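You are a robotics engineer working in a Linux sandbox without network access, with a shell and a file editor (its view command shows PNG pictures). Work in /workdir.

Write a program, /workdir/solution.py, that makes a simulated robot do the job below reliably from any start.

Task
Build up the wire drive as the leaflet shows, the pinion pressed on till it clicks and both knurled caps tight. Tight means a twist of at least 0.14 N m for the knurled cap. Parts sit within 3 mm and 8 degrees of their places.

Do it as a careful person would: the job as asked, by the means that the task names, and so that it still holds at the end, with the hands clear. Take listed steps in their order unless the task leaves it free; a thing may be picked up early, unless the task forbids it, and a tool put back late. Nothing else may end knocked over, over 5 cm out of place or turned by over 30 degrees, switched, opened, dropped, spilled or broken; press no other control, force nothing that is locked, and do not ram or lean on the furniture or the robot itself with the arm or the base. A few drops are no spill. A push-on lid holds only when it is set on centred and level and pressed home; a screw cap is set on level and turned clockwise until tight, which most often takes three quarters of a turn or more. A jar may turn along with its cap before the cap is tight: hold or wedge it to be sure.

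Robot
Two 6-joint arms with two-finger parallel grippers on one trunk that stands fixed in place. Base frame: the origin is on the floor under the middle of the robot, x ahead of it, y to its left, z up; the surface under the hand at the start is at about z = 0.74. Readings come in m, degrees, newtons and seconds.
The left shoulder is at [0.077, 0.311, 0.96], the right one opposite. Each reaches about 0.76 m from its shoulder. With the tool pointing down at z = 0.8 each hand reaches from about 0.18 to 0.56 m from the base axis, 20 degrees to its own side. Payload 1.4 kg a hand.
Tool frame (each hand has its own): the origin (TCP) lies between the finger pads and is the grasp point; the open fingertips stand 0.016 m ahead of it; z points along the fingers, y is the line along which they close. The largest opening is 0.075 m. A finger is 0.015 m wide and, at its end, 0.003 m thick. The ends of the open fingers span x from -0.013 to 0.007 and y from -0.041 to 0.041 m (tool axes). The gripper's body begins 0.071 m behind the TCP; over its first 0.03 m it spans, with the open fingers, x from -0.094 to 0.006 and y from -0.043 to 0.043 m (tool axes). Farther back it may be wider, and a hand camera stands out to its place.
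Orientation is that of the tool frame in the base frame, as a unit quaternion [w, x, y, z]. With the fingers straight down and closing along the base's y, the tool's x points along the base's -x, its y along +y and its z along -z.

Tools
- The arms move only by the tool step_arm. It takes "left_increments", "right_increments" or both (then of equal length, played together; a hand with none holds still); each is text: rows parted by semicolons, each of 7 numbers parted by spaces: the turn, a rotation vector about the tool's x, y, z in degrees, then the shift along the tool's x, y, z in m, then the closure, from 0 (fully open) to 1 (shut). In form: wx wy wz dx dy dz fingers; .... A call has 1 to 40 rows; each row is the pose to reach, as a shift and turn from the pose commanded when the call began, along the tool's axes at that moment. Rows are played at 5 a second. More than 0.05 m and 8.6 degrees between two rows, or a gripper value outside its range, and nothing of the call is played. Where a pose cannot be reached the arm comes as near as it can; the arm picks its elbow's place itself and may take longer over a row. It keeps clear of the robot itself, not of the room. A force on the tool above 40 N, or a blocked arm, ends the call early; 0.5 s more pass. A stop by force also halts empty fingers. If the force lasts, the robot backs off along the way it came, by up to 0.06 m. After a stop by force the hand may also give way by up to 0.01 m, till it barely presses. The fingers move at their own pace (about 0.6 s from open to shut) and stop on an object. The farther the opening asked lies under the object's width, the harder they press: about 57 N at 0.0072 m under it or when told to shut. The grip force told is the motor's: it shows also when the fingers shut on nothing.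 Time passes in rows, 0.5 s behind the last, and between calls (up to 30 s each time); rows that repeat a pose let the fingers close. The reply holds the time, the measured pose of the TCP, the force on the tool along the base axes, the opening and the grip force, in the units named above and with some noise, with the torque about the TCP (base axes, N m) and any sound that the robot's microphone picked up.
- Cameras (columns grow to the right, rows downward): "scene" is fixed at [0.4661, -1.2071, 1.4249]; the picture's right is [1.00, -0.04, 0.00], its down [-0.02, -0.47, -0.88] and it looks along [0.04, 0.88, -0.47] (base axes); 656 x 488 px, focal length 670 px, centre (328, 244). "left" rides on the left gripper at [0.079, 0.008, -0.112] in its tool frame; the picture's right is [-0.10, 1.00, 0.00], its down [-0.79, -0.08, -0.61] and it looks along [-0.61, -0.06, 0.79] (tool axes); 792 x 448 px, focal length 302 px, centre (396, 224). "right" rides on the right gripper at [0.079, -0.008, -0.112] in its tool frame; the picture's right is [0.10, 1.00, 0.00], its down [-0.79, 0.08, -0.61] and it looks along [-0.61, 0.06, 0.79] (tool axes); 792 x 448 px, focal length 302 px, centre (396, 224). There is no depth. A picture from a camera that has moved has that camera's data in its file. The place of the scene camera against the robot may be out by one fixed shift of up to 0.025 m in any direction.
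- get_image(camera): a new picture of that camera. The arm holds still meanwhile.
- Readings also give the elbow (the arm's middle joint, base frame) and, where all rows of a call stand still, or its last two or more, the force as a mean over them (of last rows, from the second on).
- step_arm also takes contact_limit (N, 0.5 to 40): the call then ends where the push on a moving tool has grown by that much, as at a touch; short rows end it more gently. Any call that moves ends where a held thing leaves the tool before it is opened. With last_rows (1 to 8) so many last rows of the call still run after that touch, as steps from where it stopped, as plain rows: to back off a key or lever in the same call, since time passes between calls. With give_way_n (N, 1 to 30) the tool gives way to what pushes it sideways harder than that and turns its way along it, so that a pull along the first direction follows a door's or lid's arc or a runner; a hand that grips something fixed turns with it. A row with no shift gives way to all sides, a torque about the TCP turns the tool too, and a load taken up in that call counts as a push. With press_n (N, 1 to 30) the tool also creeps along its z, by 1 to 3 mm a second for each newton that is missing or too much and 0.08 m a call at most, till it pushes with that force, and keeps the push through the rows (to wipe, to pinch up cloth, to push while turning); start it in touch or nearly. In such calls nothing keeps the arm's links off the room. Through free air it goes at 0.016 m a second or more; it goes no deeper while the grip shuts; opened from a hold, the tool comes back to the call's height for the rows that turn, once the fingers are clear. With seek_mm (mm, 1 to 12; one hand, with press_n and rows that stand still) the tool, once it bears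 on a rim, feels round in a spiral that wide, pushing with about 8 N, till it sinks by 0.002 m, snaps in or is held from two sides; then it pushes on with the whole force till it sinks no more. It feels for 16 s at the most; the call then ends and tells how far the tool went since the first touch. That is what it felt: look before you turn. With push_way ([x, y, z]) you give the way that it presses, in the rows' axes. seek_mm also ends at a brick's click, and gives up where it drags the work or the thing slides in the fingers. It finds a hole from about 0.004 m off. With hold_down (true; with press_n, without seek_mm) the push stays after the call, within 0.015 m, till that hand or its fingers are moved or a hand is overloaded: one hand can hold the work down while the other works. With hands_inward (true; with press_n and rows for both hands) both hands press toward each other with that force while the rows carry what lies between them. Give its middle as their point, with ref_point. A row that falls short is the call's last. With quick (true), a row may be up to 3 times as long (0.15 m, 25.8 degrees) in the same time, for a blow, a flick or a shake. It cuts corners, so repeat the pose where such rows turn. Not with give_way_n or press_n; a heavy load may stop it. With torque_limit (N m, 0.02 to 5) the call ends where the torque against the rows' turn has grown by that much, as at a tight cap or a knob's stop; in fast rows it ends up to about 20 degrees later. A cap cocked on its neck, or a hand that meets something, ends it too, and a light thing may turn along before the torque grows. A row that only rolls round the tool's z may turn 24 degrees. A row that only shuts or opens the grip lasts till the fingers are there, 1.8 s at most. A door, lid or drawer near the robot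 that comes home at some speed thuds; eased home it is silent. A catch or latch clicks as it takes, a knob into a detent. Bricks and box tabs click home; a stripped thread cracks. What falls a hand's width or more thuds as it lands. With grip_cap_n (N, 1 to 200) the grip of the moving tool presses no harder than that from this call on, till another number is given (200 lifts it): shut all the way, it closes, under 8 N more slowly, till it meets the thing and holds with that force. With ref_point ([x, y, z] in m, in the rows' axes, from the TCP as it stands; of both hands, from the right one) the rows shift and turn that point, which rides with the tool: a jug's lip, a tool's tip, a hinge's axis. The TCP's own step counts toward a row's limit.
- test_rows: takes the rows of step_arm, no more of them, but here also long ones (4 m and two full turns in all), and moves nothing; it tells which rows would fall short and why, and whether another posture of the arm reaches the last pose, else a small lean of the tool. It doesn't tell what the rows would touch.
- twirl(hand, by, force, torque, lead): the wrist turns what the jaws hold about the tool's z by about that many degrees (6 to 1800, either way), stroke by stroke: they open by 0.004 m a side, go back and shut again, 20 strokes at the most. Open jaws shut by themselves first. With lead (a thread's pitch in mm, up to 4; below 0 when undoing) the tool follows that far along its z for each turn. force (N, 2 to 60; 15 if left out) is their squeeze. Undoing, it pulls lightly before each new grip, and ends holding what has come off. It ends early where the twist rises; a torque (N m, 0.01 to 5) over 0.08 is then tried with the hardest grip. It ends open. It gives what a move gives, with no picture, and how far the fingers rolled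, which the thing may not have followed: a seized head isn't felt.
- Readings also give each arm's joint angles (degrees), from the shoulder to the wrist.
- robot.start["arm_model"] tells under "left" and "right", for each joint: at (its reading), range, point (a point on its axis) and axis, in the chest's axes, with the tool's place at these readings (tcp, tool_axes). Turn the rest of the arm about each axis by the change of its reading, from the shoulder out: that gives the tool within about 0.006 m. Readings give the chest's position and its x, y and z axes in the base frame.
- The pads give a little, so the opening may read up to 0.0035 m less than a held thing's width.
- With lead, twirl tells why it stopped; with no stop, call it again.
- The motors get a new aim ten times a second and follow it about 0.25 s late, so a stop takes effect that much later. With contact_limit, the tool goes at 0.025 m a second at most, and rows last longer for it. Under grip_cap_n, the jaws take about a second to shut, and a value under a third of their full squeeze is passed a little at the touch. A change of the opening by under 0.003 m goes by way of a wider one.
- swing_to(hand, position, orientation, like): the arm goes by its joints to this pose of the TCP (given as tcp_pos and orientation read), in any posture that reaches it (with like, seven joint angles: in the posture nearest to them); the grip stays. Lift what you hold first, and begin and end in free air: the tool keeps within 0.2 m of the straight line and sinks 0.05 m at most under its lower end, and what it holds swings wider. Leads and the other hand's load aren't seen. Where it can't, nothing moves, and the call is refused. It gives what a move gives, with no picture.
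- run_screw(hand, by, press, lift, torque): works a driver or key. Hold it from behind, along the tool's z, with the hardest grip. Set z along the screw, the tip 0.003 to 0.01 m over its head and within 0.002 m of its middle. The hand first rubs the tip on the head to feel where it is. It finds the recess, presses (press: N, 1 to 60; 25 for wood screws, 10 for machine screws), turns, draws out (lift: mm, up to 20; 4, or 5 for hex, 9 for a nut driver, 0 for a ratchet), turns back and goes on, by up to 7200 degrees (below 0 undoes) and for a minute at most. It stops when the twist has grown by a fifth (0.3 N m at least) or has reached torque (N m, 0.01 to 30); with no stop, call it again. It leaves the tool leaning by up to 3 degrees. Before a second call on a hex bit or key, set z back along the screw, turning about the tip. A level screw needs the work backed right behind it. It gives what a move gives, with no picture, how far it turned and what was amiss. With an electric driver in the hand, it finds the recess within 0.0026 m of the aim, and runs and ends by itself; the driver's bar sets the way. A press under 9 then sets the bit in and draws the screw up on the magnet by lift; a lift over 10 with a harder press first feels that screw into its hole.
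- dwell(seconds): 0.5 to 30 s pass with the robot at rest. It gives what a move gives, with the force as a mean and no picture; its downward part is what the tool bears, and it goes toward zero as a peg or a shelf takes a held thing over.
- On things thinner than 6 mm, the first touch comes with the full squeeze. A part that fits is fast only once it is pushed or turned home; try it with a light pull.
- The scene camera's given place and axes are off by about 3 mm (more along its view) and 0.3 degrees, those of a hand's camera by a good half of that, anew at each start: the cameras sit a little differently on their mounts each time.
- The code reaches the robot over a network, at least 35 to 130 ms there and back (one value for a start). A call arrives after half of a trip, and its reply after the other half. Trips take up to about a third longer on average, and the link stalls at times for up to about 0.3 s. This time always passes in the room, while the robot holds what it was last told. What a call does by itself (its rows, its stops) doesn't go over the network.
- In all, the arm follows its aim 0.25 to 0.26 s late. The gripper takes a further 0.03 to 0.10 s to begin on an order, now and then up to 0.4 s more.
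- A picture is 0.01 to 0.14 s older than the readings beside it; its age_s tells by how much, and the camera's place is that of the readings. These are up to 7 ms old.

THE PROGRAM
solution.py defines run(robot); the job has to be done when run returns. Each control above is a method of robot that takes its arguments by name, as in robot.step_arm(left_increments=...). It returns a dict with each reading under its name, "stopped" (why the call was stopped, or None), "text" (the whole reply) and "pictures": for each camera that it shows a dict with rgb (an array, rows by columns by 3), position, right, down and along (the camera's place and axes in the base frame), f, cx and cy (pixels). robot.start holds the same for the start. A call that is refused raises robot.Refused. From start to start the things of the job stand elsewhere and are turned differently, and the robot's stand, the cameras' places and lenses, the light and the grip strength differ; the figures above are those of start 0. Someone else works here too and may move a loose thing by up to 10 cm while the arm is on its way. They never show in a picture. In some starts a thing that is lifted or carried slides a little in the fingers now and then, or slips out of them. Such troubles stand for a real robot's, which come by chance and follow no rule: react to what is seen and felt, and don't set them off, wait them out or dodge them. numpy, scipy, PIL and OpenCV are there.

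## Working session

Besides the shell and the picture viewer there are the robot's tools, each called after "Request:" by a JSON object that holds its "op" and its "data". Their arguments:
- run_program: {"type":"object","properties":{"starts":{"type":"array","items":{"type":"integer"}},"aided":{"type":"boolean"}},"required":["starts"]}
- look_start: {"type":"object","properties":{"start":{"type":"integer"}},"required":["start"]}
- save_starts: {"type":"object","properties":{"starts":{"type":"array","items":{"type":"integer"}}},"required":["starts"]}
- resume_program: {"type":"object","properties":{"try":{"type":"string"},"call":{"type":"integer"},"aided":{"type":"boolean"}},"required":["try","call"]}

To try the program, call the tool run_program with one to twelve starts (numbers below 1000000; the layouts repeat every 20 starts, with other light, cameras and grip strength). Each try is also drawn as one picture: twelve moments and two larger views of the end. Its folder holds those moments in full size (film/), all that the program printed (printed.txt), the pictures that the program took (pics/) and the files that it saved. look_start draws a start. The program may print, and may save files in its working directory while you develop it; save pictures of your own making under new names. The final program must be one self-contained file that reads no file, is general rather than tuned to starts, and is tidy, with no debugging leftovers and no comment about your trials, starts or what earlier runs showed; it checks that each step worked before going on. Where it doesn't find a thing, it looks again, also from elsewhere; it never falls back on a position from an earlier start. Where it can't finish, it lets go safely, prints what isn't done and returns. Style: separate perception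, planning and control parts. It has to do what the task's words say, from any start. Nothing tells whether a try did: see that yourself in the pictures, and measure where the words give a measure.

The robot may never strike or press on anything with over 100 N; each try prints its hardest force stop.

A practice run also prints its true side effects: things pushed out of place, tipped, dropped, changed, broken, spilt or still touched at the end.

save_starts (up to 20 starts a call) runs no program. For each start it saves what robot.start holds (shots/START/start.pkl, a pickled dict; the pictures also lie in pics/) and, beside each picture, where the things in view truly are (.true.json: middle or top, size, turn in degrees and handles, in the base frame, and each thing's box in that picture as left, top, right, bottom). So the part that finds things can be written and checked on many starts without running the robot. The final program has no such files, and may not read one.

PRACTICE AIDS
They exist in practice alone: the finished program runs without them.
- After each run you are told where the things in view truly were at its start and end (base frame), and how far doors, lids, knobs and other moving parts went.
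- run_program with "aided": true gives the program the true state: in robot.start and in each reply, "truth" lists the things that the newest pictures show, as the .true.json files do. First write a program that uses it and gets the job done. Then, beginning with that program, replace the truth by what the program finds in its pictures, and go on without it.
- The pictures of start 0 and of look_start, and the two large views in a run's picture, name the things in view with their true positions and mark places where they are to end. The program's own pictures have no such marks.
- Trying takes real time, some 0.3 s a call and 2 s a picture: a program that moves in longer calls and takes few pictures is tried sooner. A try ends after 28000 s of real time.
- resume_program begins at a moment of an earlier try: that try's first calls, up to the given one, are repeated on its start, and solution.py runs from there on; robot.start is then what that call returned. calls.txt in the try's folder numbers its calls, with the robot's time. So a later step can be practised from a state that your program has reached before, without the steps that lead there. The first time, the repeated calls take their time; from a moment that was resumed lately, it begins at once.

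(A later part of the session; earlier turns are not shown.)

```bash
cd /workdir && cat src/d_fit.py src/e_find.py
```

```text
# ----------------------------------------------------------------------------
# Perception: fitting a shape's edges to pictures
# ----------------------------------------------------------------------------

FAINT_EDGE, STRONG_EDGE = 2.0, 9.0
WIDEST_SEARCH = 60


class View:
    """A picture with its camera's pose, and the shapes that may hide things in it:
    each given with its pose and a margin."""

    RIM = 2 * WIDEST_SEARCH

    def __init__(self, picture, camera, screens=()):
        self.rgb = np.asarray(picture["rgb"])
        self.image = cv2.GaussianBlur(self.rgb.astype(np.float32), (0, 0), 0.6)
        self.focal = picture["f"]
        self.centre = np.array([picture["cx"], picture["cy"]]) - 0.5
        self.camera, self.screens, self.edge_maps = camera, list(screens), {}

    def behind(self, shape, frame):
        """The same view with one more screen."""
        view = copy.copy(self)
        view.screens = self.screens + [(shape, frame, 1.2 * MM)]
        return view

    def project(self, points):
        local = apply(inverse(self.camera), points)
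        return self.centre + self.focal * local[..., :2] / np.maximum(local[..., 2:], 1e-3)

    def rays(self, pixels):
        flat = (np.asarray(pixels, float) - self.centre) / self.focal
        return np.concatenate([flat, np.ones_like(flat[..., :1])], axis=-1) @ self.camera[:3, :3].T

    def on_level(self, pixels, height):
        rays, eye = self.rays(pixels), self.camera[:3, 3]
        return eye + rays * (height - eye[2]) / np.minimum(rays[..., 2:], -1e-3)

    def shows(self, points, border=4):
        """Which points lie within the picture and behind none of its screens."""
        pixels = self.project(points)
        seen = np.all((pixels > border) & (pixels < np.array(self.rgb.shape[1::-1]) - 1 - border), axis=1)
        seen &= apply(inverse(self.camera), points)[:, 2] > 0.02
        for shape, frame, margin in self.screens:
            back = inverse(frame)
            seen[seen] = ~shape.hides(apply(back, self.camera[:3, 3]), apply(back, points[seen]), margin)
        return seen

    def shows_well(self, shape, frame):
        points = apply(frame, shape.cloud)
        return np.linalg.norm(points[0] - self.camera[:3, 3]) < 0.36 and self.shows(points, 20).mean() > 0.9

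    def colours(self, pixels):
        grid = np.asarray(pixels, np.float32)
        return cv2.remap(self.image, grid[..., 0], grid[..., 1], cv2.INTER_LINEAR, borderMode=cv2.BORDER_REPLICATE)

    def edge_map(self, sector, slack):
        """How strong an edge lies within `slack` pixels, across one of eight directions; with a rim."""
        if not self.edge_maps:
            right, down = (cv2.Sobel(self.image, cv2.CV_32F, *order, scale=0.125) for order in ((1, 0), (0, 1)))
            xx, xy, yy = (cv2.transform(a * b, np.ones((1, 3))) for a, b in ((right, right), (right, down), (down, down)))
            angles = np.arange(8) * np.pi / 8
            slopes = [np.sqrt(np.abs(c * c * xx + 2 * c * s * xy + s * s * yy))
                      for c, s in zip(np.cos(angles).tolist(), np.sin(angles).tolist())]
            for k, crossing in enumerate(slopes):
                edge = np.clip((crossing - 1.5 * slopes[k - 4] - 1.0) / STRONG_EDGE, 0, 1)
                self.edge_maps[k, 0] = np.pad(edge, self.RIM)
        if (sector, slack) not in self.edge_maps:
            self.edge_maps[sector, slack] = cv2.dilate(self.edge_maps[sector, 0], np.ones((2 * slack + 1,) * 2, np.uint8))
        return self.edge_maps[sector, slack]


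class EdgeProbe:
    """The visible edge samples of a shape in one view, and the picture's edges across each."""

    STEP = 0.5

    def __init__(self, view, shape, frame):
        self.view = view
        eye = apply(inverse(frame), view.camera[:3, 3])
        points, seen = shape.edges(eye)
        seen[seen] = view.shows(apply(frame, points[seen]))
        seen[seen] = ~shape.hides(eye, points[seen], owner=shape.owner[seen])
        self.index, self.points, self.tangents = np.flatnonzero(seen), points[seen], shape.tangents[seen]
        self.softness = shape.softness[seen]
        self.place(frame)

    def place(self, frame):
        self.pixels = self.view.project(apply(frame, self.points))
        along = self.view.project(apply(frame, self.points + self.tangents * 0.2 * MM)) - self.pixels
        self.weight = np.minimum(1.0, np.linalg.norm(along, axis=1) * Shape.SPACING / 0.2 / 2.5)
        self.along = unit(along)
        self.normal = self.along @ np.array([[0.0, 1.0], [-1.0, 0.0]])

    def search(self, reach):
        """Notes each sample's colour steps, with their strength, within so many pixels."""
        across = np.arange(-reach - 1, reach + 1.01, self.STEP)
        line = self.pixels[:, None] + across[None, :, None] * self.normal[:, None]
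        colours = sum(self.view.colours(line + k * self.along[:, None]) for k in (-1, 0, 1)) / 3
        slope = np.linalg.norm(colours[:, 2:] - colours[:, :-2], axis=2) / (2 * self.STEP)
        before, here, after = slope[:, :-2], slope[:, 1:-1], slope[:, 2:]
        peak = (here >= before) & (here > after) & (here > FAINT_EDGE)
        bend = np.minimum(before - 2 * here + after, -1e-6)
        self.offsets = across[2:-2] + self.STEP * np.clip(0.5 * (before - after) / bend, -1, 1)
        rival = cv2.dilate(here, np.ones((1, 13), np.uint8))
        self.strength = peak * np.minimum(1.0, here / STRONG_EDGE) * here / np.maximum(rival, 1e-6)

    def match(self, frame, blur):
        """Each sample's miss, in pixels, to its likeliest edge, and that edge's weight."""
        moved = np.sum((self.view.project(apply(frame, self.points)) - self.pixels) * self.normal, axis=1)
        misses = self.offsets - moved[:, None]
        weights = self.strength / (1 + (misses / (blur * self.softness[:, None])) ** 2) ** 2
        rows, best = np.arange(len(misses)), weights.argmax(1)
        return misses[rows, best], weights[rows, best] * self.weight

    def jacobian(self, frame):
        relative = inverse(self.view.camera) @ frame
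        local = apply(relative, self.points)
        pull = np.c_[self.normal, -np.sum(self.normal * local[:, :2], axis=1) / local[:, 2]]
        pull = (pull * self.view.focal / local[:, 2:]) @ relative[:3, :3]
        return np.c_[pull, np.cross(self.points, pull)]

    def moved(self, frame, shift, covariance):
        """The likeliest pose that shifts the samples so in the picture."""
        jacobian = self.jacobian(frame)
        return nudged(frame, np.linalg.solve(jacobian.T @ jacobian / len(jacobian) + 0.05 * np.linalg.inv(covariance),
                                             jacobian.T @ (self.normal @ shift) / len(jacobian)))

    def best_shifts(self, reach, count, slack=1):
        """The shifts in the picture, within so many pixels, that lay the samples best on edges."""
        sectors = np.round(np.arctan2(self.normal[:, 1], self.normal[:, 0]) * 8 / np.pi).astype(int) % 8
        maps, side = [self.view.edge_map(sector, slack) for sector in range(8)], 2 * reach + 1
        corners = np.round(self.pixels).astype(int) + View.RIM - reach
        corners = np.clip(corners, 0, np.array(maps[0].shape[::-1]) - side)
        score = np.zeros((side, side), np.float32)
        for (x, y), sector, weight in zip(corners.tolist(), sectors, self.weight.tolist()):
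            score += weight * maps[sector][y:y + side, x:x + side]
        score = cv2.GaussianBlur(score, (0, 0), 1.0) / self.weight.sum()
        rows, columns = np.nonzero(score >= cv2.dilate(score, np.ones((7, 7), np.uint8)))
        order = np.argsort(-score[rows, columns])[:count]
        return [(score[rows[i], columns[i]], np.array([columns[i], rows[i]]) - reach) for i in order]


class Fit:
    """A fitted pose with its covariance, the share of the visible edges that the pictures
    bear out, and how many samples were visible."""

    def __init__(self, frame, covariance, score=0.0, count=0.0):
        self.frame, self.covariance, self.score, self.count = frame, covariance, score, count

    def beats(self, other, margin):
        """Whether it is borne out clearly better than the other fit."""
        return self.score > other.score + margin + 4 / max(self.count, 1)


def fit_shape(views, shape, prior, covariance, first=None, blurs=(3.0, 1.5, 0.8)):
    """The pose that lays the shape's edges on those of the views, within the prior's covariance."""
    stiffness = np.linalg.inv(covariance)
    frame = prior if first is None else first
    probed = None
    for blur in blurs:
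        if probed is None or np.any(np.array(distance_between(probed, frame)) > (1.5 * MM, 1.5)):
            probed, probes = frame, [EdgeProbe(view, shape, frame) for view in views]
            probes = [probe for probe in probes if len(probe.points) > 3]
            if not probes:
                return Fit(prior, covariance)
        for probe in probes:
            probe.place(frame)
            probe.search(round(2 * blur + 3))
        for _ in range(4):
            information, pull = stiffness.copy(), stiffness @ step_between(frame, prior)
            for probe in probes:
                misses, weights = probe.match(frame, blur)
                jacobian, weights = probe.jacobian(frame), weights / probe.softness ** 2
                information += (jacobian.T * weights) @ jacobian
                pull += (jacobian.T * weights) @ misses
            frame = nudged(frame, np.linalg.solve(information, pull))
    count = sum(probe.weight.sum() for probe in probes)
    score = sum(probe.match(frame, 1.5)[1].sum() for probe in probes) / count
    return Fit(frame, np.linalg.inv(information), score, count)


def spread_out(probe, prior, covariance):
    """Poses that cover the covariance once each may be shifted in the picture, with how many
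    pixels such a shift may take, and how many the edges may still be off then."""
    root = np.linalg.cholesky(covariance)
    moves = probe.jacobian(prior) @ root
    shifts = np.linalg.lstsq(probe.normal, moves, rcond=0.05)[0]
    _, warps, ways = np.linalg.svd((moves - probe.normal @ shifts) / np.sqrt(len(moves)), full_matrices=False)
    slack = int(np.clip(round(warps[0]), 1, 3))
    counts = np.minimum(np.round(1.2 * warps[:3] / slack), 2)
    levels = [np.arange(-count, count + 1) * 1.7 / (count + 0.3) for count in counts]
    poses = [nudged(prior, root @ (np.array(mix) @ ways[:3])) for mix in itertools.product(*levels)
             if np.linalg.norm(mix) < 2.3]
    return poses, int(np.clip(2.5 * np.linalg.norm(shifts, 2), 4, WIDEST_SEARCH)), slack


def search_shape(view, shape, priors, covariance, keep=3):
    """Like fit_shape, for priors that may be many pixels off: tries the best few matches."""
    trials = []
    for prior in priors:
        probe = EdgeProbe(view, shape, prior)
        if len(probe.points) > 8:
            poses, reach, slack = spread_out(probe, prior, covariance)
            for start in poses:
                probe.place(start)
                trials += [(score, prior, probe.moved(start, shift, covariance), slack, probe.weight.sum())
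                           for score, shift in probe.best_shifts(reach, keep, slack)]
    best = Fit(priors[0], covariance)
    trials.sort(key=lambda trial: -trial[0])
    for score, prior, first, slack, count in trials[:keep]:
        if score < 0.75 * trials[0][0]:
            break
        fit = fit_shape([view], shape, prior, covariance, first, (slack + 2.0, 2.5, 1.5, 0.8))
        if fit.count > 0.5 * count and fit.score > best.score:
            best = fit
    return best


# ----------------------------------------------------------------------------
# Perception: finding the housing, and finding parts on the bench by their colours
# ----------------------------------------------------------------------------

SEARCH_MIDDLE = (0.52, -0.04, 0.74 + PLATE_HEIGHT)
WORK_AREA = np.array([(-0.30, -0.56), (0.32, 0.60)])

# Each stuff's brightness, red over green and green over blue, as logarithms
# against those of the bench, and how much they vary.
STUFFS = {
    "bench": ((-0.1, 0.0, 0.0), (0.35, 0.045, 0.045)),
    "steel": ((0.28, 0.15, 0.14), (0.28, 0.05, 0.045)),
    "cream": ((0.44, 0.20, 0.25), (0.22, 0.05, 0.05)),
    "black": ((-0.65, 0.17, 0.16), (0.28, 0.07, 0.07)),
    "orange": ((0.14, 0.60, 0.48), (0.28, 0.17, 0.2)),
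    "red": ((0.0, 1.0, 0.19), (0.4, 0.3, 0.09)),
    "brass": ((-0.05, 0.38, 0.85), (0.4, 0.1, 0.17)),
    "wood": ((0.0, 0.41, 0.44), (0.28, 0.055, 0.07)),
    "blue": ((0.0, -0.27, -0.38), (0.35, 0.12, 0.11)),
}
GROUNDS = ("bench", "wood")


def grid(area, step, height):
    xs, ys = (np.arange(low, high, step) for low, high in np.transpose(area))
    return np.c_[np.stack(np.meshgrid(xs, ys), axis=-1).reshape(-1, 2), np.full(len(xs) * len(ys), height)]


def find_housing(view):
    priors = [level_pose((x, y, 0)) for x in (-0.08, 0, 0.08) for y in (-0.08, 0, 0.08)]
    return search_shape(view, HOUSING, priors, spread((25, 25, 10), (3, 3, 7)), 8)


class Palette:
    """How likely each pixel of a view shows each stuff."""

    def __init__(self, view):
        self.view = view
        logs = np.log(view.image + 8) @ np.float32([[1 / 3, 1, 0], [1 / 3, -1, 1], [1 / 3, 0, -1]])
        ground = grid(WORK_AREA, 0.01, BENCH)
        columns, rows = view.project(ground[view.shows(ground)]).astype(int).T
        samples = logs[rows, columns] if len(rows) > 30 else logs.reshape(-1, 3)
        blueness = -samples[:, 1] - samples[:, 2]
        logs -= np.median(samples[blueness > np.percentile(blueness, 80) - 0.12], axis=0)
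        benchlike = np.exp(-0.5 * np.sum((logs / np.float32((0.45, 0.04, 0.04))) ** 2, axis=2))
        light, cover = (cv2.blur(cv2.blur(layer, (45, 45)), (45, 45)) for layer in (logs[..., 0] * benchlike, benchlike))
        logs[..., 0] -= light / (cover + 0.05)
        likes = {stuff: np.exp(-0.5 * np.sum(((logs - np.float32(mean)) / np.float32(deviation)) ** 2, axis=2))
                 for stuff, (mean, deviation) in STUFFS.items()}
        total = sum(likes.values()) + 0.004
        self.shares = {stuff: like / total for stuff, like in likes.items()}
        self.shares["shiny"] = np.maximum(self.shares["steel"], 0.6 * (1 - self.shares["bench"] - self.shares["red"]))

    def share(self, stuff, points):
        pixels = np.round(self.view.project(points)).astype(int)
        inside = np.all((pixels >= 0) & (pixels < self.shares[stuff].shape[::-1]), axis=-1)
        return self.shares[stuff][pixels[..., 1] * inside, pixels[..., 0] * inside] * inside

    def likeness(self, kind, origins, rotation):
        """How well the colours bear out a part of this kind at each origin, from 0 to 1."""
        score = np.ones(len(origins))
        for stuff, spots in kind.spots.items():
            hopeful = score > 0.3
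            points = origins[hopeful, None] + spots @ rotation.T
            share = self.share(stuff, points)
            if stuff in GROUNDS:
                share = 0.17 + 0.83 * np.maximum(share, self.share(stuff, points + UP * kind.height))
            score[hopeful] *= 0.1 + 0.9 * share.mean(1)
        return score

    def guesses(self, kind, area, count):
        """The likeliest places within an area, each as a list of upright poses that differ in yaw."""
        stuff, spots = next(iter(kind.spots.items()))
        anchors = grid(area, 2.5 * MM, BENCH + kind.rest + spots[0, 2])
        anchors = anchors[self.share(stuff, anchors) > 0.4]
        anchors = anchors[self.view.shows(anchors) & (np.linalg.norm(anchors - self.view.camera[:3, 3], axis=1) < 0.52)]
        trials = []
        for yaw in kind.yaws:
            origins = anchors - turn_z(yaw) @ spots[0]
            middles = origins + turn_z(yaw) @ kind.shape.middle
            trials.append(np.c_[self.likeness(kind, origins, turn_z(yaw)), np.full(len(origins), yaw), origins, middles])
        trials, places = np.vstack(trials), []
        trials = trials[trials[:, 0] > 0.3]
        trials = trials[np.argsort(-trials[:, 0])]
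        while len(places) < count and len(trials):
            near = np.linalg.norm(trials[:, 5:] - trials[0, 5:], axis=1) < 20 * MM
            rivals, trials, poses = trials[near], trials[~near], []
            while len(poses) < 5 and len(rivals):
                poses.append(level_pose(rivals[0, 2:5], rivals[0, 1]))
                rivals = rivals[(np.abs(wrap(rivals[:, 1] - rivals[0, 1])) > 10) & (rivals[:, 0] > 0.8 * rivals[0, 0])]
            places.append(poses)
        return places


class Part:
    """A part, with how well the best picture bore it out and from how far that was taken."""

    def __init__(self, kind, frame, score=1.0, distance=0.0):
        self.kind, self.frame, self.score, self.distance = kind, frame, score, distance

    @property
    def middle(self):
        return apply(self.frame, self.kind.shape.middle)

    @property
    def rise(self):
        """How far to lift it before it is carried off."""
        return HOVER + self.kind.entry * (self.middle[2] > BENCH + 22 * MM)

    def is_like(self, other):
        length, angle = distance_between(self.kind.spun_like(self.frame, other.frame), other.frame)
        return self.kind is other.kind and length < 12 * MM and angle < 20

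    def meets(self, other):
        return self.kind.shape.meets(self.frame, other.kind.shape, other.frame)


def sight_part(palette, kind, guesses):
    """The part that a picture may show near one of these poses; its score joins its colours' and its edges'."""
    view, guess = palette.view, guesses[0]
    if kind.rest:
        view = view.behind(HOLDER, guess)
    fit = search_shape(view, kind.shape, guesses, resting_doubt(guess, 3), 2)
    score = fit.score * palette.likeness(kind, fit.frame[None, :3, 3], fit.frame[:3, :3])[0]
    return Part(kind, slid_to(guess, fit.frame), score, distance_between(view.camera, guess)[0])
```

```bash
cd /workdir && cat src/f_chain.py src/g_plan.py
```

```text
# ----------------------------------------------------------------------------
# The arms' kinematics, and their calibration against the housing.
# Joint angles are in radians here.
# ----------------------------------------------------------------------------

def tool_rotation(yaw, tilt):
    """Fingers down, then tilted so that they point ahead, and turned to the yaw."""
    return turn_z(yaw) @ turn((0, -np.radians(tilt), 0)) @ np.diag([-1.0, 1.0, -1.0])


class Chain:
    """One arm's joints. Every method takes one posture or an array of them."""

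    USED = [0, 1, 3, 4, 5, 6]
    ELBOW = 2

    def __init__(self, start, side):
        model = start["arm_model"][side]
        chest = pose(start["chest position"], Rotation.from_matrix(np.transpose(start["chest axes"])).as_matrix())
        self.rest = np.radians(model["at"])[self.USED]
        self.low, self.high = np.radians(model["range"])[self.USED].T
        self.axes = unit(np.array(model["axis"])[self.USED]) @ chest[:3, :3].T
        self.points = apply(chest, model["point"])[self.USED]
        self.end = chest @ pose(model["tcp"], Rotation.from_matrix(np.transpose(model["tool_axes"])).as_matrix())
        self.twists = np.zeros((6, 4, 4))
        self.twists[:, :3, :3] = np.cross(np.eye(3)[None], self.axes[:, None])
        self.twists[:, :3, 3] = -np.cross(self.axes, self.points)
        self.shoulder = self.points[0]

    def forward(self, angles):
        """The tool's pose, and each joint's axis and a point on it."""
        change = (np.asarray(angles) - self.rest)[..., None, None]
        moves = np.eye(4) + np.sin(change) * self.twists + (1 - np.cos(change)) * (self.twists @ self.twists)
        for joint in range(1, 6):
            moves[..., joint, :, :] = moves[..., joint - 1, :, :] @ moves[..., joint, :, :]
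        axes = (moves[..., :3, :3] @ self.axes[..., None])[..., 0]
        points = (moves[..., :3, :3] @ self.points[..., None])[..., 0] + moves[..., :3, 3]
        return moves[..., 5, :, :] @ self.end, axes, points

    def tool(self, angles):
        return self.forward(angles)[0]

    def solve(self, targets, guess=None):
        """The postures for an array of tool poses, and which of them were reached."""
        targets, lever = np.asarray(targets), 0.2
        if guess is None:
            offset = targets[:, :2, 3] - self.shoulder[:2]
            bearing = np.arctan2(offset[:, 1], offset[:, 0])
            heading = np.arctan2(-targets[:, 0, 1], targets[:, 1, 1])
            guess = np.tile(np.radians([0.0, 45, 70, 55, 90, 0]), (len(targets), 1))
            guess[:, 0], guess[:, 5] = bearing, np.radians(wrap(np.degrees(bearing - heading)))
        postures, open_ = np.broadcast_to(guess, (len(targets), 6)).copy(), np.arange(len(targets))
        for _ in range(16):
            tools, axes, points = self.forward(postures[open_])
            twist = np.cross(tools[:, :3, :3], targets[open_, :3, :3], axis=1).sum(2) / 2
            miss = np.c_[targets[open_, :3, 3] - tools[:, :3, 3], lever * twist]
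            rates = np.concatenate([np.cross(axes, tools[:, None, :3, 3] - points), lever * axes], axis=2)
            step = np.linalg.solve(rates @ rates.transpose(0, 2, 1) + 2e-5 * np.eye(6), rates @ miss[..., None])[..., 0]
            postures[open_] += step / np.maximum(1.0, np.abs(step).max(1, keepdims=True) / 0.4)
            postures[:, self.ELBOW] = np.maximum(postures[:, self.ELBOW], np.radians(22))
            open_ = open_[np.abs(miss).max(1) > 2e-5]
            if not len(open_):
                break
        return postures, np.abs(self.tool(postures) - targets).max((1, 2)) < 3e-4

    def room(self, angles):
        """How many degrees a posture keeps from the joints' limits and from a straight elbow."""
        limits = np.minimum(angles - self.low, self.high - angles).min(-1)
        return np.minimum(np.degrees(limits), np.degrees(angles[..., self.ELBOW]) - 30)

    def loads(self, angles):
        """The joints' torques under the arm's own weight, in N m."""
        tool, axes, points = self.forward(angles)
        arm = (points[..., 1:4, :] + points[..., 2:5, :]) / 2
        wrist = points[..., 5:, :] + np.array([[0], [0.06]]) * tool[..., None, :3, 2]
        levers = np.concatenate([arm, wrist], axis=-2)[..., None, :, :] - points[..., None, :]
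        masses = np.triu(np.ones((6, 5)), -1) * (1.4, 1.0, 0.45, 0.4, 0.6)
        return np.sum(np.cross(np.sum(levers * masses[..., None], axis=-2), -9.81 * UP) * axes, axis=-1)


class Calibration:
    """Estimates the housing's pose together with how each arm differs from its readings: an offset
    and a sag under load for each joint, and a shift of the tool. It takes and gives poses in the
    housing's frame; until that is sighted, the middle of the search area stands in for it."""

    MEAN = np.r_[np.zeros(6), np.radians([0, 0, 0.1, 0.05, 0.25, 0]), np.zeros(3)]
    DEVIATION = np.r_[np.radians([1.5, 1.5, 1.5, 2.5, 2.5, 3]), np.radians([1e-3, 0.06, 0.15, 0.2, 0.2, 1e-3]),
                      np.full(3, 2 * MM)]
    PLAY = spread(0.6, 0.18)

    def __init__(self, chains):
        self.chains, self.sightings = chains, []
        self.columns = {side: np.arange(15) + 15 * i for i, side in enumerate(chains)}
        self.errors = np.tile(self.MEAN, 2)
        self.housing = level_pose(SEARCH_MIDDLE)
        self.covariance = None

    def offsets(self, side, loads):
        errors = self.errors[self.columns[side]]
        return errors[:6] + errors[6:12] * loads

    def shift(self, side):
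        return pose(self.errors[self.columns[side]][12:])

    def tools(self, side, angles):
        """The tool's true poses at these readings."""
        chain = self.chains[side]
        return inverse(self.housing) @ chain.tool(angles + self.offsets(side, chain.loads(angles))) @ self.shift(side)

    def sensitivity(self, side, angles, loads):
        """The tool's true pose in the base frame, and how it changes with the errors."""
        tool, axes, points = self.chains[side].forward(angles + self.offsets(side, loads))
        tool = tool @ self.shift(side)
        joints = np.vstack([(np.cross(axes, tool[:3, 3] - points) @ tool[:3, :3]).T, (axes @ tool[:3, :3]).T])
        rates = np.zeros((6, 36))
        rates[:, self.columns[side]] = np.hstack([joints, joints * loads, np.eye(6, 3)])
        return tool, rates

    def readings_for(self, side, tools, guess=None):
        """The joint readings at which the tool truly stands at these poses, and which can be reached."""
        chain = self.chains[side]
        angles, reached = chain.solve(self.housing @ np.asarray(tools) @ inverse(self.shift(side)), guess)
        return angles - self.offsets(side, chain.loads(angles - self.offsets(side, chain.loads(angles)))), reached

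    def doubt(self, side, angles):
        """The covariance of the housing's pose as seen from the tool."""
        tool, rates = self.sensitivity(side, angles, self.chains[side].loads(angles))
        seen = inverse(tool) @ self.housing
        rates = carrier(seen) @ rates
        rates[:, 30:] = -np.eye(6)
        return rates @ self.covariance @ rates.T + carried(self.PLAY, seen)

    def add(self, side, angles, seen, covariance):
        """Takes in the housing's pose as seen in the tool's frame."""
        weight = np.linalg.inv(4 * covariance + carried(self.PLAY, seen))
        if not self.sightings:
            self.housing = self.housing @ self.tools(side, angles) @ seen
        self.sightings.append((side, angles, self.chains[side].loads(angles), seen, weight))
        stiffness = np.r_[np.tile(self.DEVIATION, 2), 1, 1, 1, np.radians([0.05, 0.05]), 1] ** -2
        for round_ in range(3 if len(self.sightings) < 14 else 2):
            information = np.diag(stiffness)
            tilt = np.cross(UP, self.housing[2, :3])
            pull = stiffness * np.r_[np.tile(self.MEAN, 2) - self.errors, 0, 0, 0, tilt[:2], 0]
            for hand, posture, loads, sight, weight in self.sightings:
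                tool, rates = self.sensitivity(hand, posture, loads)
                rates, miss = carrier(sight) @ rates, step_between(self.housing, tool @ sight)
                rates[:, 30:] = -np.eye(6)
                if round_:
                    weight = weight / max(1.0, miss @ weight @ miss / 20)
                information += rates.T @ weight @ rates
                pull -= rates.T @ weight @ miss
            self.covariance = np.linalg.inv(information)
            step = self.covariance @ pull
            self.errors, self.housing = self.errors + step[:30], nudged(self.housing, step[30:])


# ----------------------------------------------------------------------------
# Planning: what stands where, grips that suit both ends of a part's way,
# and paths around things. All poses are in the housing's frame.
# ----------------------------------------------------------------------------

PAD, FINGERTIP = np.array([0, 0, 11.5 * MM]), np.array([0, 0, 15.5 * MM])
TILTS = (-30, -20, -10, 0, 8, 14, 20, 25, 30, 35, 40, 44, 50, 55)
LEAST_PLAY, STROKE_PLAY = 5 * MM, 14 * MM
RELAY_AREA = np.array([(-0.14, -0.34), (0.05, 0.42)])


class Scene:
    """What is believed to stand where."""

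    def __init__(self):
        self.loose, self.fitted, self.holders = [], [], {}

    def loose_of(self, kind):
        return [part for part in self.loose if part.kind is kind]

    def unfitted(self, kind):
        return sum(step[0] is kind for step in STEPS) - sum(part.kind is kind for part in self.fitted)

    def fixtures(self, without=None):
        """The housing, first, with what is fitted to it, as (shape, pose)."""
        return [(HOUSING, np.eye(4))] + [(part.kind.shape, part.frame) for part in self.fitted if part is not without]

    def things(self, without=None):
        holders = [(HOLDER, frame) for frame in self.holders.values()]
        loose = [(part.kind.shape, part.frame) for part in self.loose if part is not without]
        return self.fixtures(without) + holders + loose

    def landmark(self):
        """The housing as one shape with the round parts on it, which sit most exactly; and all other things."""
        shape, others = Shape().join(HOUSING), self.things()[1 + len(self.fitted):]
        for part in self.fitted:
            if part.kind.is_round:
                shape.join(part.kind.shape, part.frame[:3, 3], 0.5)
            else:
                others.append((part.kind.shape, part.frame))
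        return shape.done(20), others

    def admit(self, new):
        """Takes in a sighting, unless it is faint or a better one stands against it."""
        kind = new.kind
        if new.score < 0.2 or any(kind.shape.meets(new.frame, *fixture) for fixture in self.fixtures()):
            return
        known = next((part for part in self.loose if part.is_like(new)), None)
        if known:
            if new.score / new.distance > known.score / max(known.distance, 0.2):
                known.frame, known.distance = new.frame, new.distance
            known.score = max(known.score, new.score)
            new = known
        else:
            rivals = [part for part in self.loose if part.meets(new) or new.meets(part)]
            kin = [part for part in self.loose_of(kind) if part not in rivals]
            if len(kin) >= self.unfitted(kind) and new.score < 0.45:
                rivals.append(min(kin, key=lambda part: part.score))
            if any(part.score >= new.score for part in rivals):
                return
            log('  new', kind.name, '%.2f' % new.score, mm(new.frame[:3, 3]), round(yaw_of(new.frame)), [part.kind.name for part in rivals]) #D
            self.loose = [part for part in self.loose if part not in rivals] + [new]
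        if kind.rest:
            self.holders[kind] = new.frame


class Terrain:
    """The heights of things on a millimetre grid, widened by several margins."""

    MARGINS = (1, 2, 3, 4, 6, 10, 15)
    CORNER = WORK_AREA[0]

    def __init__(self, things):
        heights = np.full(np.round((WORK_AREA[1] - self.CORNER) / MM).astype(int), BENCH, np.float32)
        for shape, frame in things:
            for planes, _, _, corners in shape.solids:
                cells = (apply(frame, corners)[:, :2] - self.CORNER) / MM
                low, high = (np.clip(edge, 0, heights.shape).astype(int) for edge in (cells.min(0), cells.max(0) + 1))
                normals = planes[:, :3] @ frame[:3, :3].T
                places = (np.moveaxis(np.mgrid[low[0]:high[0], low[1]:high[1]], 0, -1) + 0.5) * MM + self.CORNER
                rises = np.where(np.abs(normals[:, 2]) < 1e-4, 1e-4, normals[:, 2])
                levels = (normals @ frame[:3, 3] - planes[:, 3] - places @ normals[:, :2].T) / rises
                top, bottom = levels[..., rises > 0].min(-1), levels[..., rises < 0].max(-1)
                patch = heights[low[0]:high[0], low[1]:high[1]]
                patch[...] = np.where(top > bottom, np.maximum(patch, top), patch)
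        self.things, self.maps, self.highest = things, [], heights.max()
        for growth in np.diff((0,) + self.MARGINS):
            span = np.arange(-growth, growth + 1)
            reach = growth + (0.5 if len(self.maps) % 2 else 0.2)
            heights = cv2.dilate(heights, np.uint8(np.hypot(span, span[:, None]) <= reach))
            self.maps.append(heights)

    def gap(self, points):
        """Roughly how far the points keep from the things themselves, under overhangs too."""
        return min(shape.gap(apply(inverse(frame), points)) for shape, frame in self.things)

    def clearance(self, frames, cloud, above=np.inf):
        """The widest margin that the cloud keeps at each pose, in m; 0 if none.
        Upward it need keep no more than `above`."""
        points = np.float32(frames[:, None, :3, 3]) + np.float32(cloud) @ np.float32(frames[:, :3, :3]).transpose(0, 2, 1)
        owner, index = np.nonzero(points[..., 2] < self.highest + self.MARGINS[-1] * MM)
        points = points[owner, index]
        cells = np.clip(((points[:, :2] - self.CORNER) / MM).astype(int), 0, np.array(self.maps[0].shape) - 1)
        result, heights = np.full(len(frames), self.MARGINS[-1] * MM), points[:, 2]
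        for level in reversed(range(len(self.MARGINS))):
            near = heights < self.maps[level][cells[:, 0], cells[:, 1]] + min(self.MARGINS[level] * MM, above)
            owner, cells, heights = owner[near], cells[near], heights[near]
            result[owner] = self.MARGINS[level - 1] * MM if level else 0.0
        return result


class Grip:
    """A hold with the hand's yaw and tilt, and so the tool's pose in the part's frame."""

    def __init__(self, hold, yaw, tilt):
        self.hold, self.yaw, self.tilt = hold, yaw, tilt
        rotation = tool_rotation(yaw, tilt)
        self.tool = pose(hold.middle - rotation @ PAD, rotation)


class Move:
    """One hand takes a part with a grip, as if it stood at `source`, and brings it to `target`."""

    def __init__(self, side, grip, source, target, cost):
        self.side, self.grip, self.source, self.target, self.cost = side, grip, source, target, cost


def backed_off(tools, distance):
    """Tool poses drawn back, half along the vertical and half along their fingers."""
    result = np.array(tools)
    result[..., :3, 3] += distance * unit(UP - result[..., :3, 2])
    return result


def spun(kind, frame, step=10):
    """The poses in which a part looks as it does in this one."""
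    return np.array([frame @ level_pose((0, 0, 0), spin) for spin in (range(0, 360, step) if kind.is_round else [0])])


class Planner:
    def __init__(self, calibration):
        self.calibration = calibration

    def postures(self, side, tools):
        """The postures for these tool poses, and the room each leaves: below 0 if out of reach."""
        angles, reached = self.calibration.readings_for(side, tools)
        return angles, np.where(reached, self.calibration.chains[side].room(angles), -99.0)

    def strain(self, side, tools, rise):
        """What it costs to work at each pose and to rise from it; infinite if out of reach."""
        costs = np.full(len(tools), np.inf)
        slant = np.degrees(np.arccos(np.clip(-tools[:, 2, 2], -1, 1)))
        hopeful = np.flatnonzero(slant < 65)
        if len(hopeful):
            angles, room = self.postures(side, tools[hopeful])
            good = room >= 2
            hopeful, angles, room = hopeful[good], angles[good], room[good]
        if len(hopeful):
            room = np.minimum(room, self.postures(side, tools[hopeful] + pose(UP * rise) - np.eye(4))[1])
            wrist = np.degrees(np.abs(angles[:, 4:] - (np.pi / 2, 0))) @ (0.05, 0.02)
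            costs[hopeful] = np.where(room < 2, np.inf, 0.8 * np.maximum(12 - room, 0) + wrist)
        return costs + 0.1 * slant + 0.3 * np.maximum(slant - 35, 0)

    @staticmethod
    def crowding(tools, opening, terrain):
        """What it costs to come so near to things; infinite if the hand would touch one."""
        cloud = hand_cloud(opening)
        body = cloud[:, 2] < -25 * MM
        free = terrain.clearance(tools, cloud[body]) - 2 * MM
        for back in (0, 12 * MM, 25 * MM):
            free = np.minimum(free, terrain.clearance(backed_off(tools, back), cloud[~body], 0.8 * MM))
        return np.where(free < 0.5 * MM, np.inf, 3.0 * np.maximum(4 - free / MM, 0))

    def costs(self, side, frames, grips, rise, terrain, play=LEAST_PLAY):
        """The cost of each grip at each pose of a part, as an array of grips by poses."""
        tools = (frames[None] @ np.array([grip.tool for grip in grips])[:, None]).reshape(-1, 4, 4)
        costs = self.strain(side, tools, rise)
        for hold in {grip.hold for grip in grips}:
            chosen = np.repeat([grip.hold is hold for grip in grips], len(frames)) & np.isfinite(costs)
            costs[chosen] += hold.cost / 2 + self.crowding(tools[chosen], hold.width + min(hold.play, play), terrain)
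        return costs.reshape(len(grips), len(frames))

    def opening(self, tool, hold, terrain):
        """How wide to open: so that the fingers keep as far from the part as from its neighbours."""
        for play in np.arange(hold.play, LEAST_PLAY, -2 * MM):
            cloud = hand_cloud(hold.width + play)
            if terrain.clearance(tool[None], cloud[cloud[:, 2] > -45 * MM], 0.0)[0] >= min(play / 2, 3 * MM):
                return hold.width + play
        return hold.width + min(hold.play, LEAST_PLAY)

    def ends(self, kind, frame, rise, terrain):
        """For each hand and grip that suits a part at this pose: the cost, and the pose as spun for it."""
        grips = GRIPS[kind]
        frames, ends = spun(kind, frame), {}
        for side in self.calibration.chains:
            for grip, costs in zip(grips, self.costs(side, frames, grips, rise, terrain)):
                if np.isfinite(costs.min()):
                    ends[side, grip] = costs.min(), frames[costs.argmin()]
        return ends

    @staticmethod
    def direct(takings, settings):
        """The cheapest move between two ends, or None."""
        moves = [Move(*key, takings[key][1], settings[key][1], takings[key][0] + settings[key][0])
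                 for key in takings if key in settings]
        return min(moves, key=lambda move: move.cost, default=None)

    def relay(self, kind, takings, settings, terrain):
        """The move to a free spot on the bench that makes for the cheapest way in two moves, or None."""
        room = grid(np.array([(-0.02, -0.02), (0.021, 0.021)]), 0.005, 0.02)
        spots = [spot for spot in grid(RELAY_AREA, 0.06, BENCH) if terrain.clearance(pose(spot)[None], room)[0] > 0.01]
        frames = np.array([level_pose(spot, yaw) for spot in spots for yaw in range(0, 360, 20)])

        def tables(ends):
            for side in self.calibration.chains:
                grips = sorted((grip for hand, grip in ends if hand == side), key=lambda grip: ends[side, grip][0])[:4]
                for grip in grips:
                    yield (side, grip), ends[side, grip][0] + self.costs(side, frames, [grip], HOVER, terrain)[0]

        firsts, seconds = dict(tables(takings)), dict(tables(settings))
        if not firsts or not seconds:
            return None
        onward = np.min(list(seconds.values()), axis=0)
        if kind.is_round:
            onward = np.repeat(onward.reshape(len(spots), -1).min(1), len(frames) // len(spots))
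        cramped = np.where(terrain.clearance(frames, kind.shape.cloud + UP * 1 * MM, 0.0) > 10 * MM, 0, np.inf)
        moves = []
        for key, costs in firsts.items():
            source = takings[key][1]
            costs = costs + onward + cramped + 20 * np.linalg.norm(frames[:, :3, 3] - source[:3, 3], axis=1)
            moves.append(Move(*key, source, frames[costs.argmin()], costs.min()))
        return min((move for move in moves if np.isfinite(move.cost)), key=lambda move: move.cost, default=None)

    def hook(self, part, terrain):
        """How to draw out a part that no grip suits: the hand, the tool's pose with its shut fingers
        laid flat over the part's far upper edge, and the pull; or None."""
        body = apply(part.frame, part.kind.shape.cloud)
        crown = body[body[:, 2] > body[:, 2].max() - 2 * MM]
        middle, shares, hooks = np.r_[crown[:, :2].mean(0), body[:, 2].max()], np.linspace(0, 1, 5), []
        pulls = {way: turn_z(way) @ (-60 * MM, 0, 0) for way in range(-120, 121, 4)}
        gaps = {way: np.array([terrain.gap(body + share * pull) for share in shares]) for way, pull in pulls.items()}
        for heading, veer, offset in itertools.product(range(-100, 101, 4), (-20, 0, 20), (-5 * MM, 0, 5 * MM)):
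            pull, gap = pulls[heading + veer], gaps[heading + veer]
            if gap.min() < min(gap[0] - 1.5 * MM, 4 * MM):
                continue
            ahead, aside, _ = ((crown - middle) @ turn_z(heading)).T
            tip = middle + turn_z(heading) @ (ahead[np.abs(aside) < 7 * MM].max(initial=0) + 9 * MM, offset, 0)
            rotations = [tool_rotation(heading, tilt) @ turn_z(roll) for tilt in (45, 52, 58, 63) for roll in (-90, 90)]
            tools = np.array([pose(tip + share * pull - r @ FINGERTIP, r) for r in rotations for share in shares])
            crowding = np.maximum(4 - terrain.clearance(tools, hand_cloud(0.0), 0.8 * MM) / MM, 0)
            awkwardness = 0.1 * abs(veer) + (0.4 * abs(offset) - np.minimum(gap, 30 * MM).mean()) / MM
            for side in self.calibration.chains:
                costs = self.strain(side, tools, HOVER) + np.where(crowding < 3.5, 6 * crowding, np.inf)
                for tool, way in zip(tools[::len(shares)], costs.reshape(len(rotations), -1)):
                    hooks.append((way.mean() + awkwardness, side, tool, pull))
        return min((hook for hook in hooks if np.isfinite(hook[0])), key=lambda hook: hook[0], default=[None])[1:]

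    def stroke(self, cap, terrain):
        """The longest clockwise turn of a cap about its axis: the hand, the tool's pose at the start,
        and the angle; or None. The elbow stays well bent, since a stretched arm wanders."""
        frames = np.array([cap @ level_pose((0, 0, 0), -spin) for spin in range(0, 720, 6)])
        grips, strokes = GRIPS[CAP], []
        for side in self.calibration.chains:
            for grip, costs in zip(grips, np.tile(self.costs(side, frames[:60], grips, HOVER, terrain, STROKE_PLAY), 2)):
                postures = self.postures(side, frames @ grip.tool)[0]
                good = np.r_[np.abs(np.diff(postures, axis=0)).max(1) < 0.2, False] & (costs < 12)
                good &= postures[:, Chain.ELBOW] > np.radians(50)
                for first in np.flatnonzero(good[:60]):
                    count = min(np.argmin(good[first:]), 26)
                    if count > 6:
                        cost = costs[first:first + count].mean() - count
                        strokes.append((cost, side, frames[first] @ grip.tool, 6 * (count - 1)))
        return min(strokes, key=lambda stroke: stroke[0])[1:] if strokes else None

    def lifted(self, side, tool, height):
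        """The posture with the tool raised, and drawn toward the shoulder if its reach calls for it."""
        shoulder = apply(inverse(self.calibration.housing), self.calibration.chains[side].shoulder)
        inward = unit((shoulder - tool[:3, 3]) * (1, 1, 0))
        angles, room = self.postures(side, [shifted(tool, UP * height + inward * pull) for pull in np.arange(0, 0.15, 0.01)])
        return angles[np.argmax(room >= 0)] if np.any(room >= 0) else None

    def route(self, side, angles, goal, cloud, terrain):
        """Postures that lead to the goal, clear of the terrain and no higher than need be; or None."""
        (last,), (room,) = self.postures(side, [goal])
        if room < -6:
            return None
        ends = np.array([self.calibration.tools(side, angles), goal])
        snug = terrain.clearance(ends, cloud)

        def is_clear(first, second):
            steps = np.linspace(first, second, 2 + int(np.degrees(np.abs(second - first).max()) / 1.5))
            tools = self.calibration.tools(side, steps)
            away = np.linalg.norm(tools[:, None, :3, 3] - ends[:, :3, 3], axis=2)
            needed = np.minimum((snug - 2.5 * MM + 0.12 * away).min(1), 14 * MM)
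            return np.all(terrain.clearance(tools, cloud) >= needed)

        def ways_up(tool, posture):
            """For each height, a posture that can be reached straight up or else veering to a side."""
            yield 0.0, posture
            for rise in (0.02, 0.045, 0.08, 0.12, 0.17, 0.23):
                for veer in np.vstack([np.zeros(3), Shape.spokes(UP, 8) * 0.35 * rise]):
                    via = self.lifted(side, shifted(tool, veer), rise)
                    if via is not None and is_clear(posture, via):
                        yield rise, via
                        break

        firsts, seconds = dict(ways_up(ends[0], angles)), dict(ways_up(goal, last))
        for up, down in sorted(itertools.product(firsts, seconds), key=sum):
            if is_clear(firsts[up], seconds[down]):
                return np.array([firsts[up], seconds[down], last])
        return None


GRIPS = {kind: [Grip(hold, yaw, tilt) for hold in kind.holds for yaw in hold.yaws for tilt in TILTS] for kind, _ in STEPS}
```

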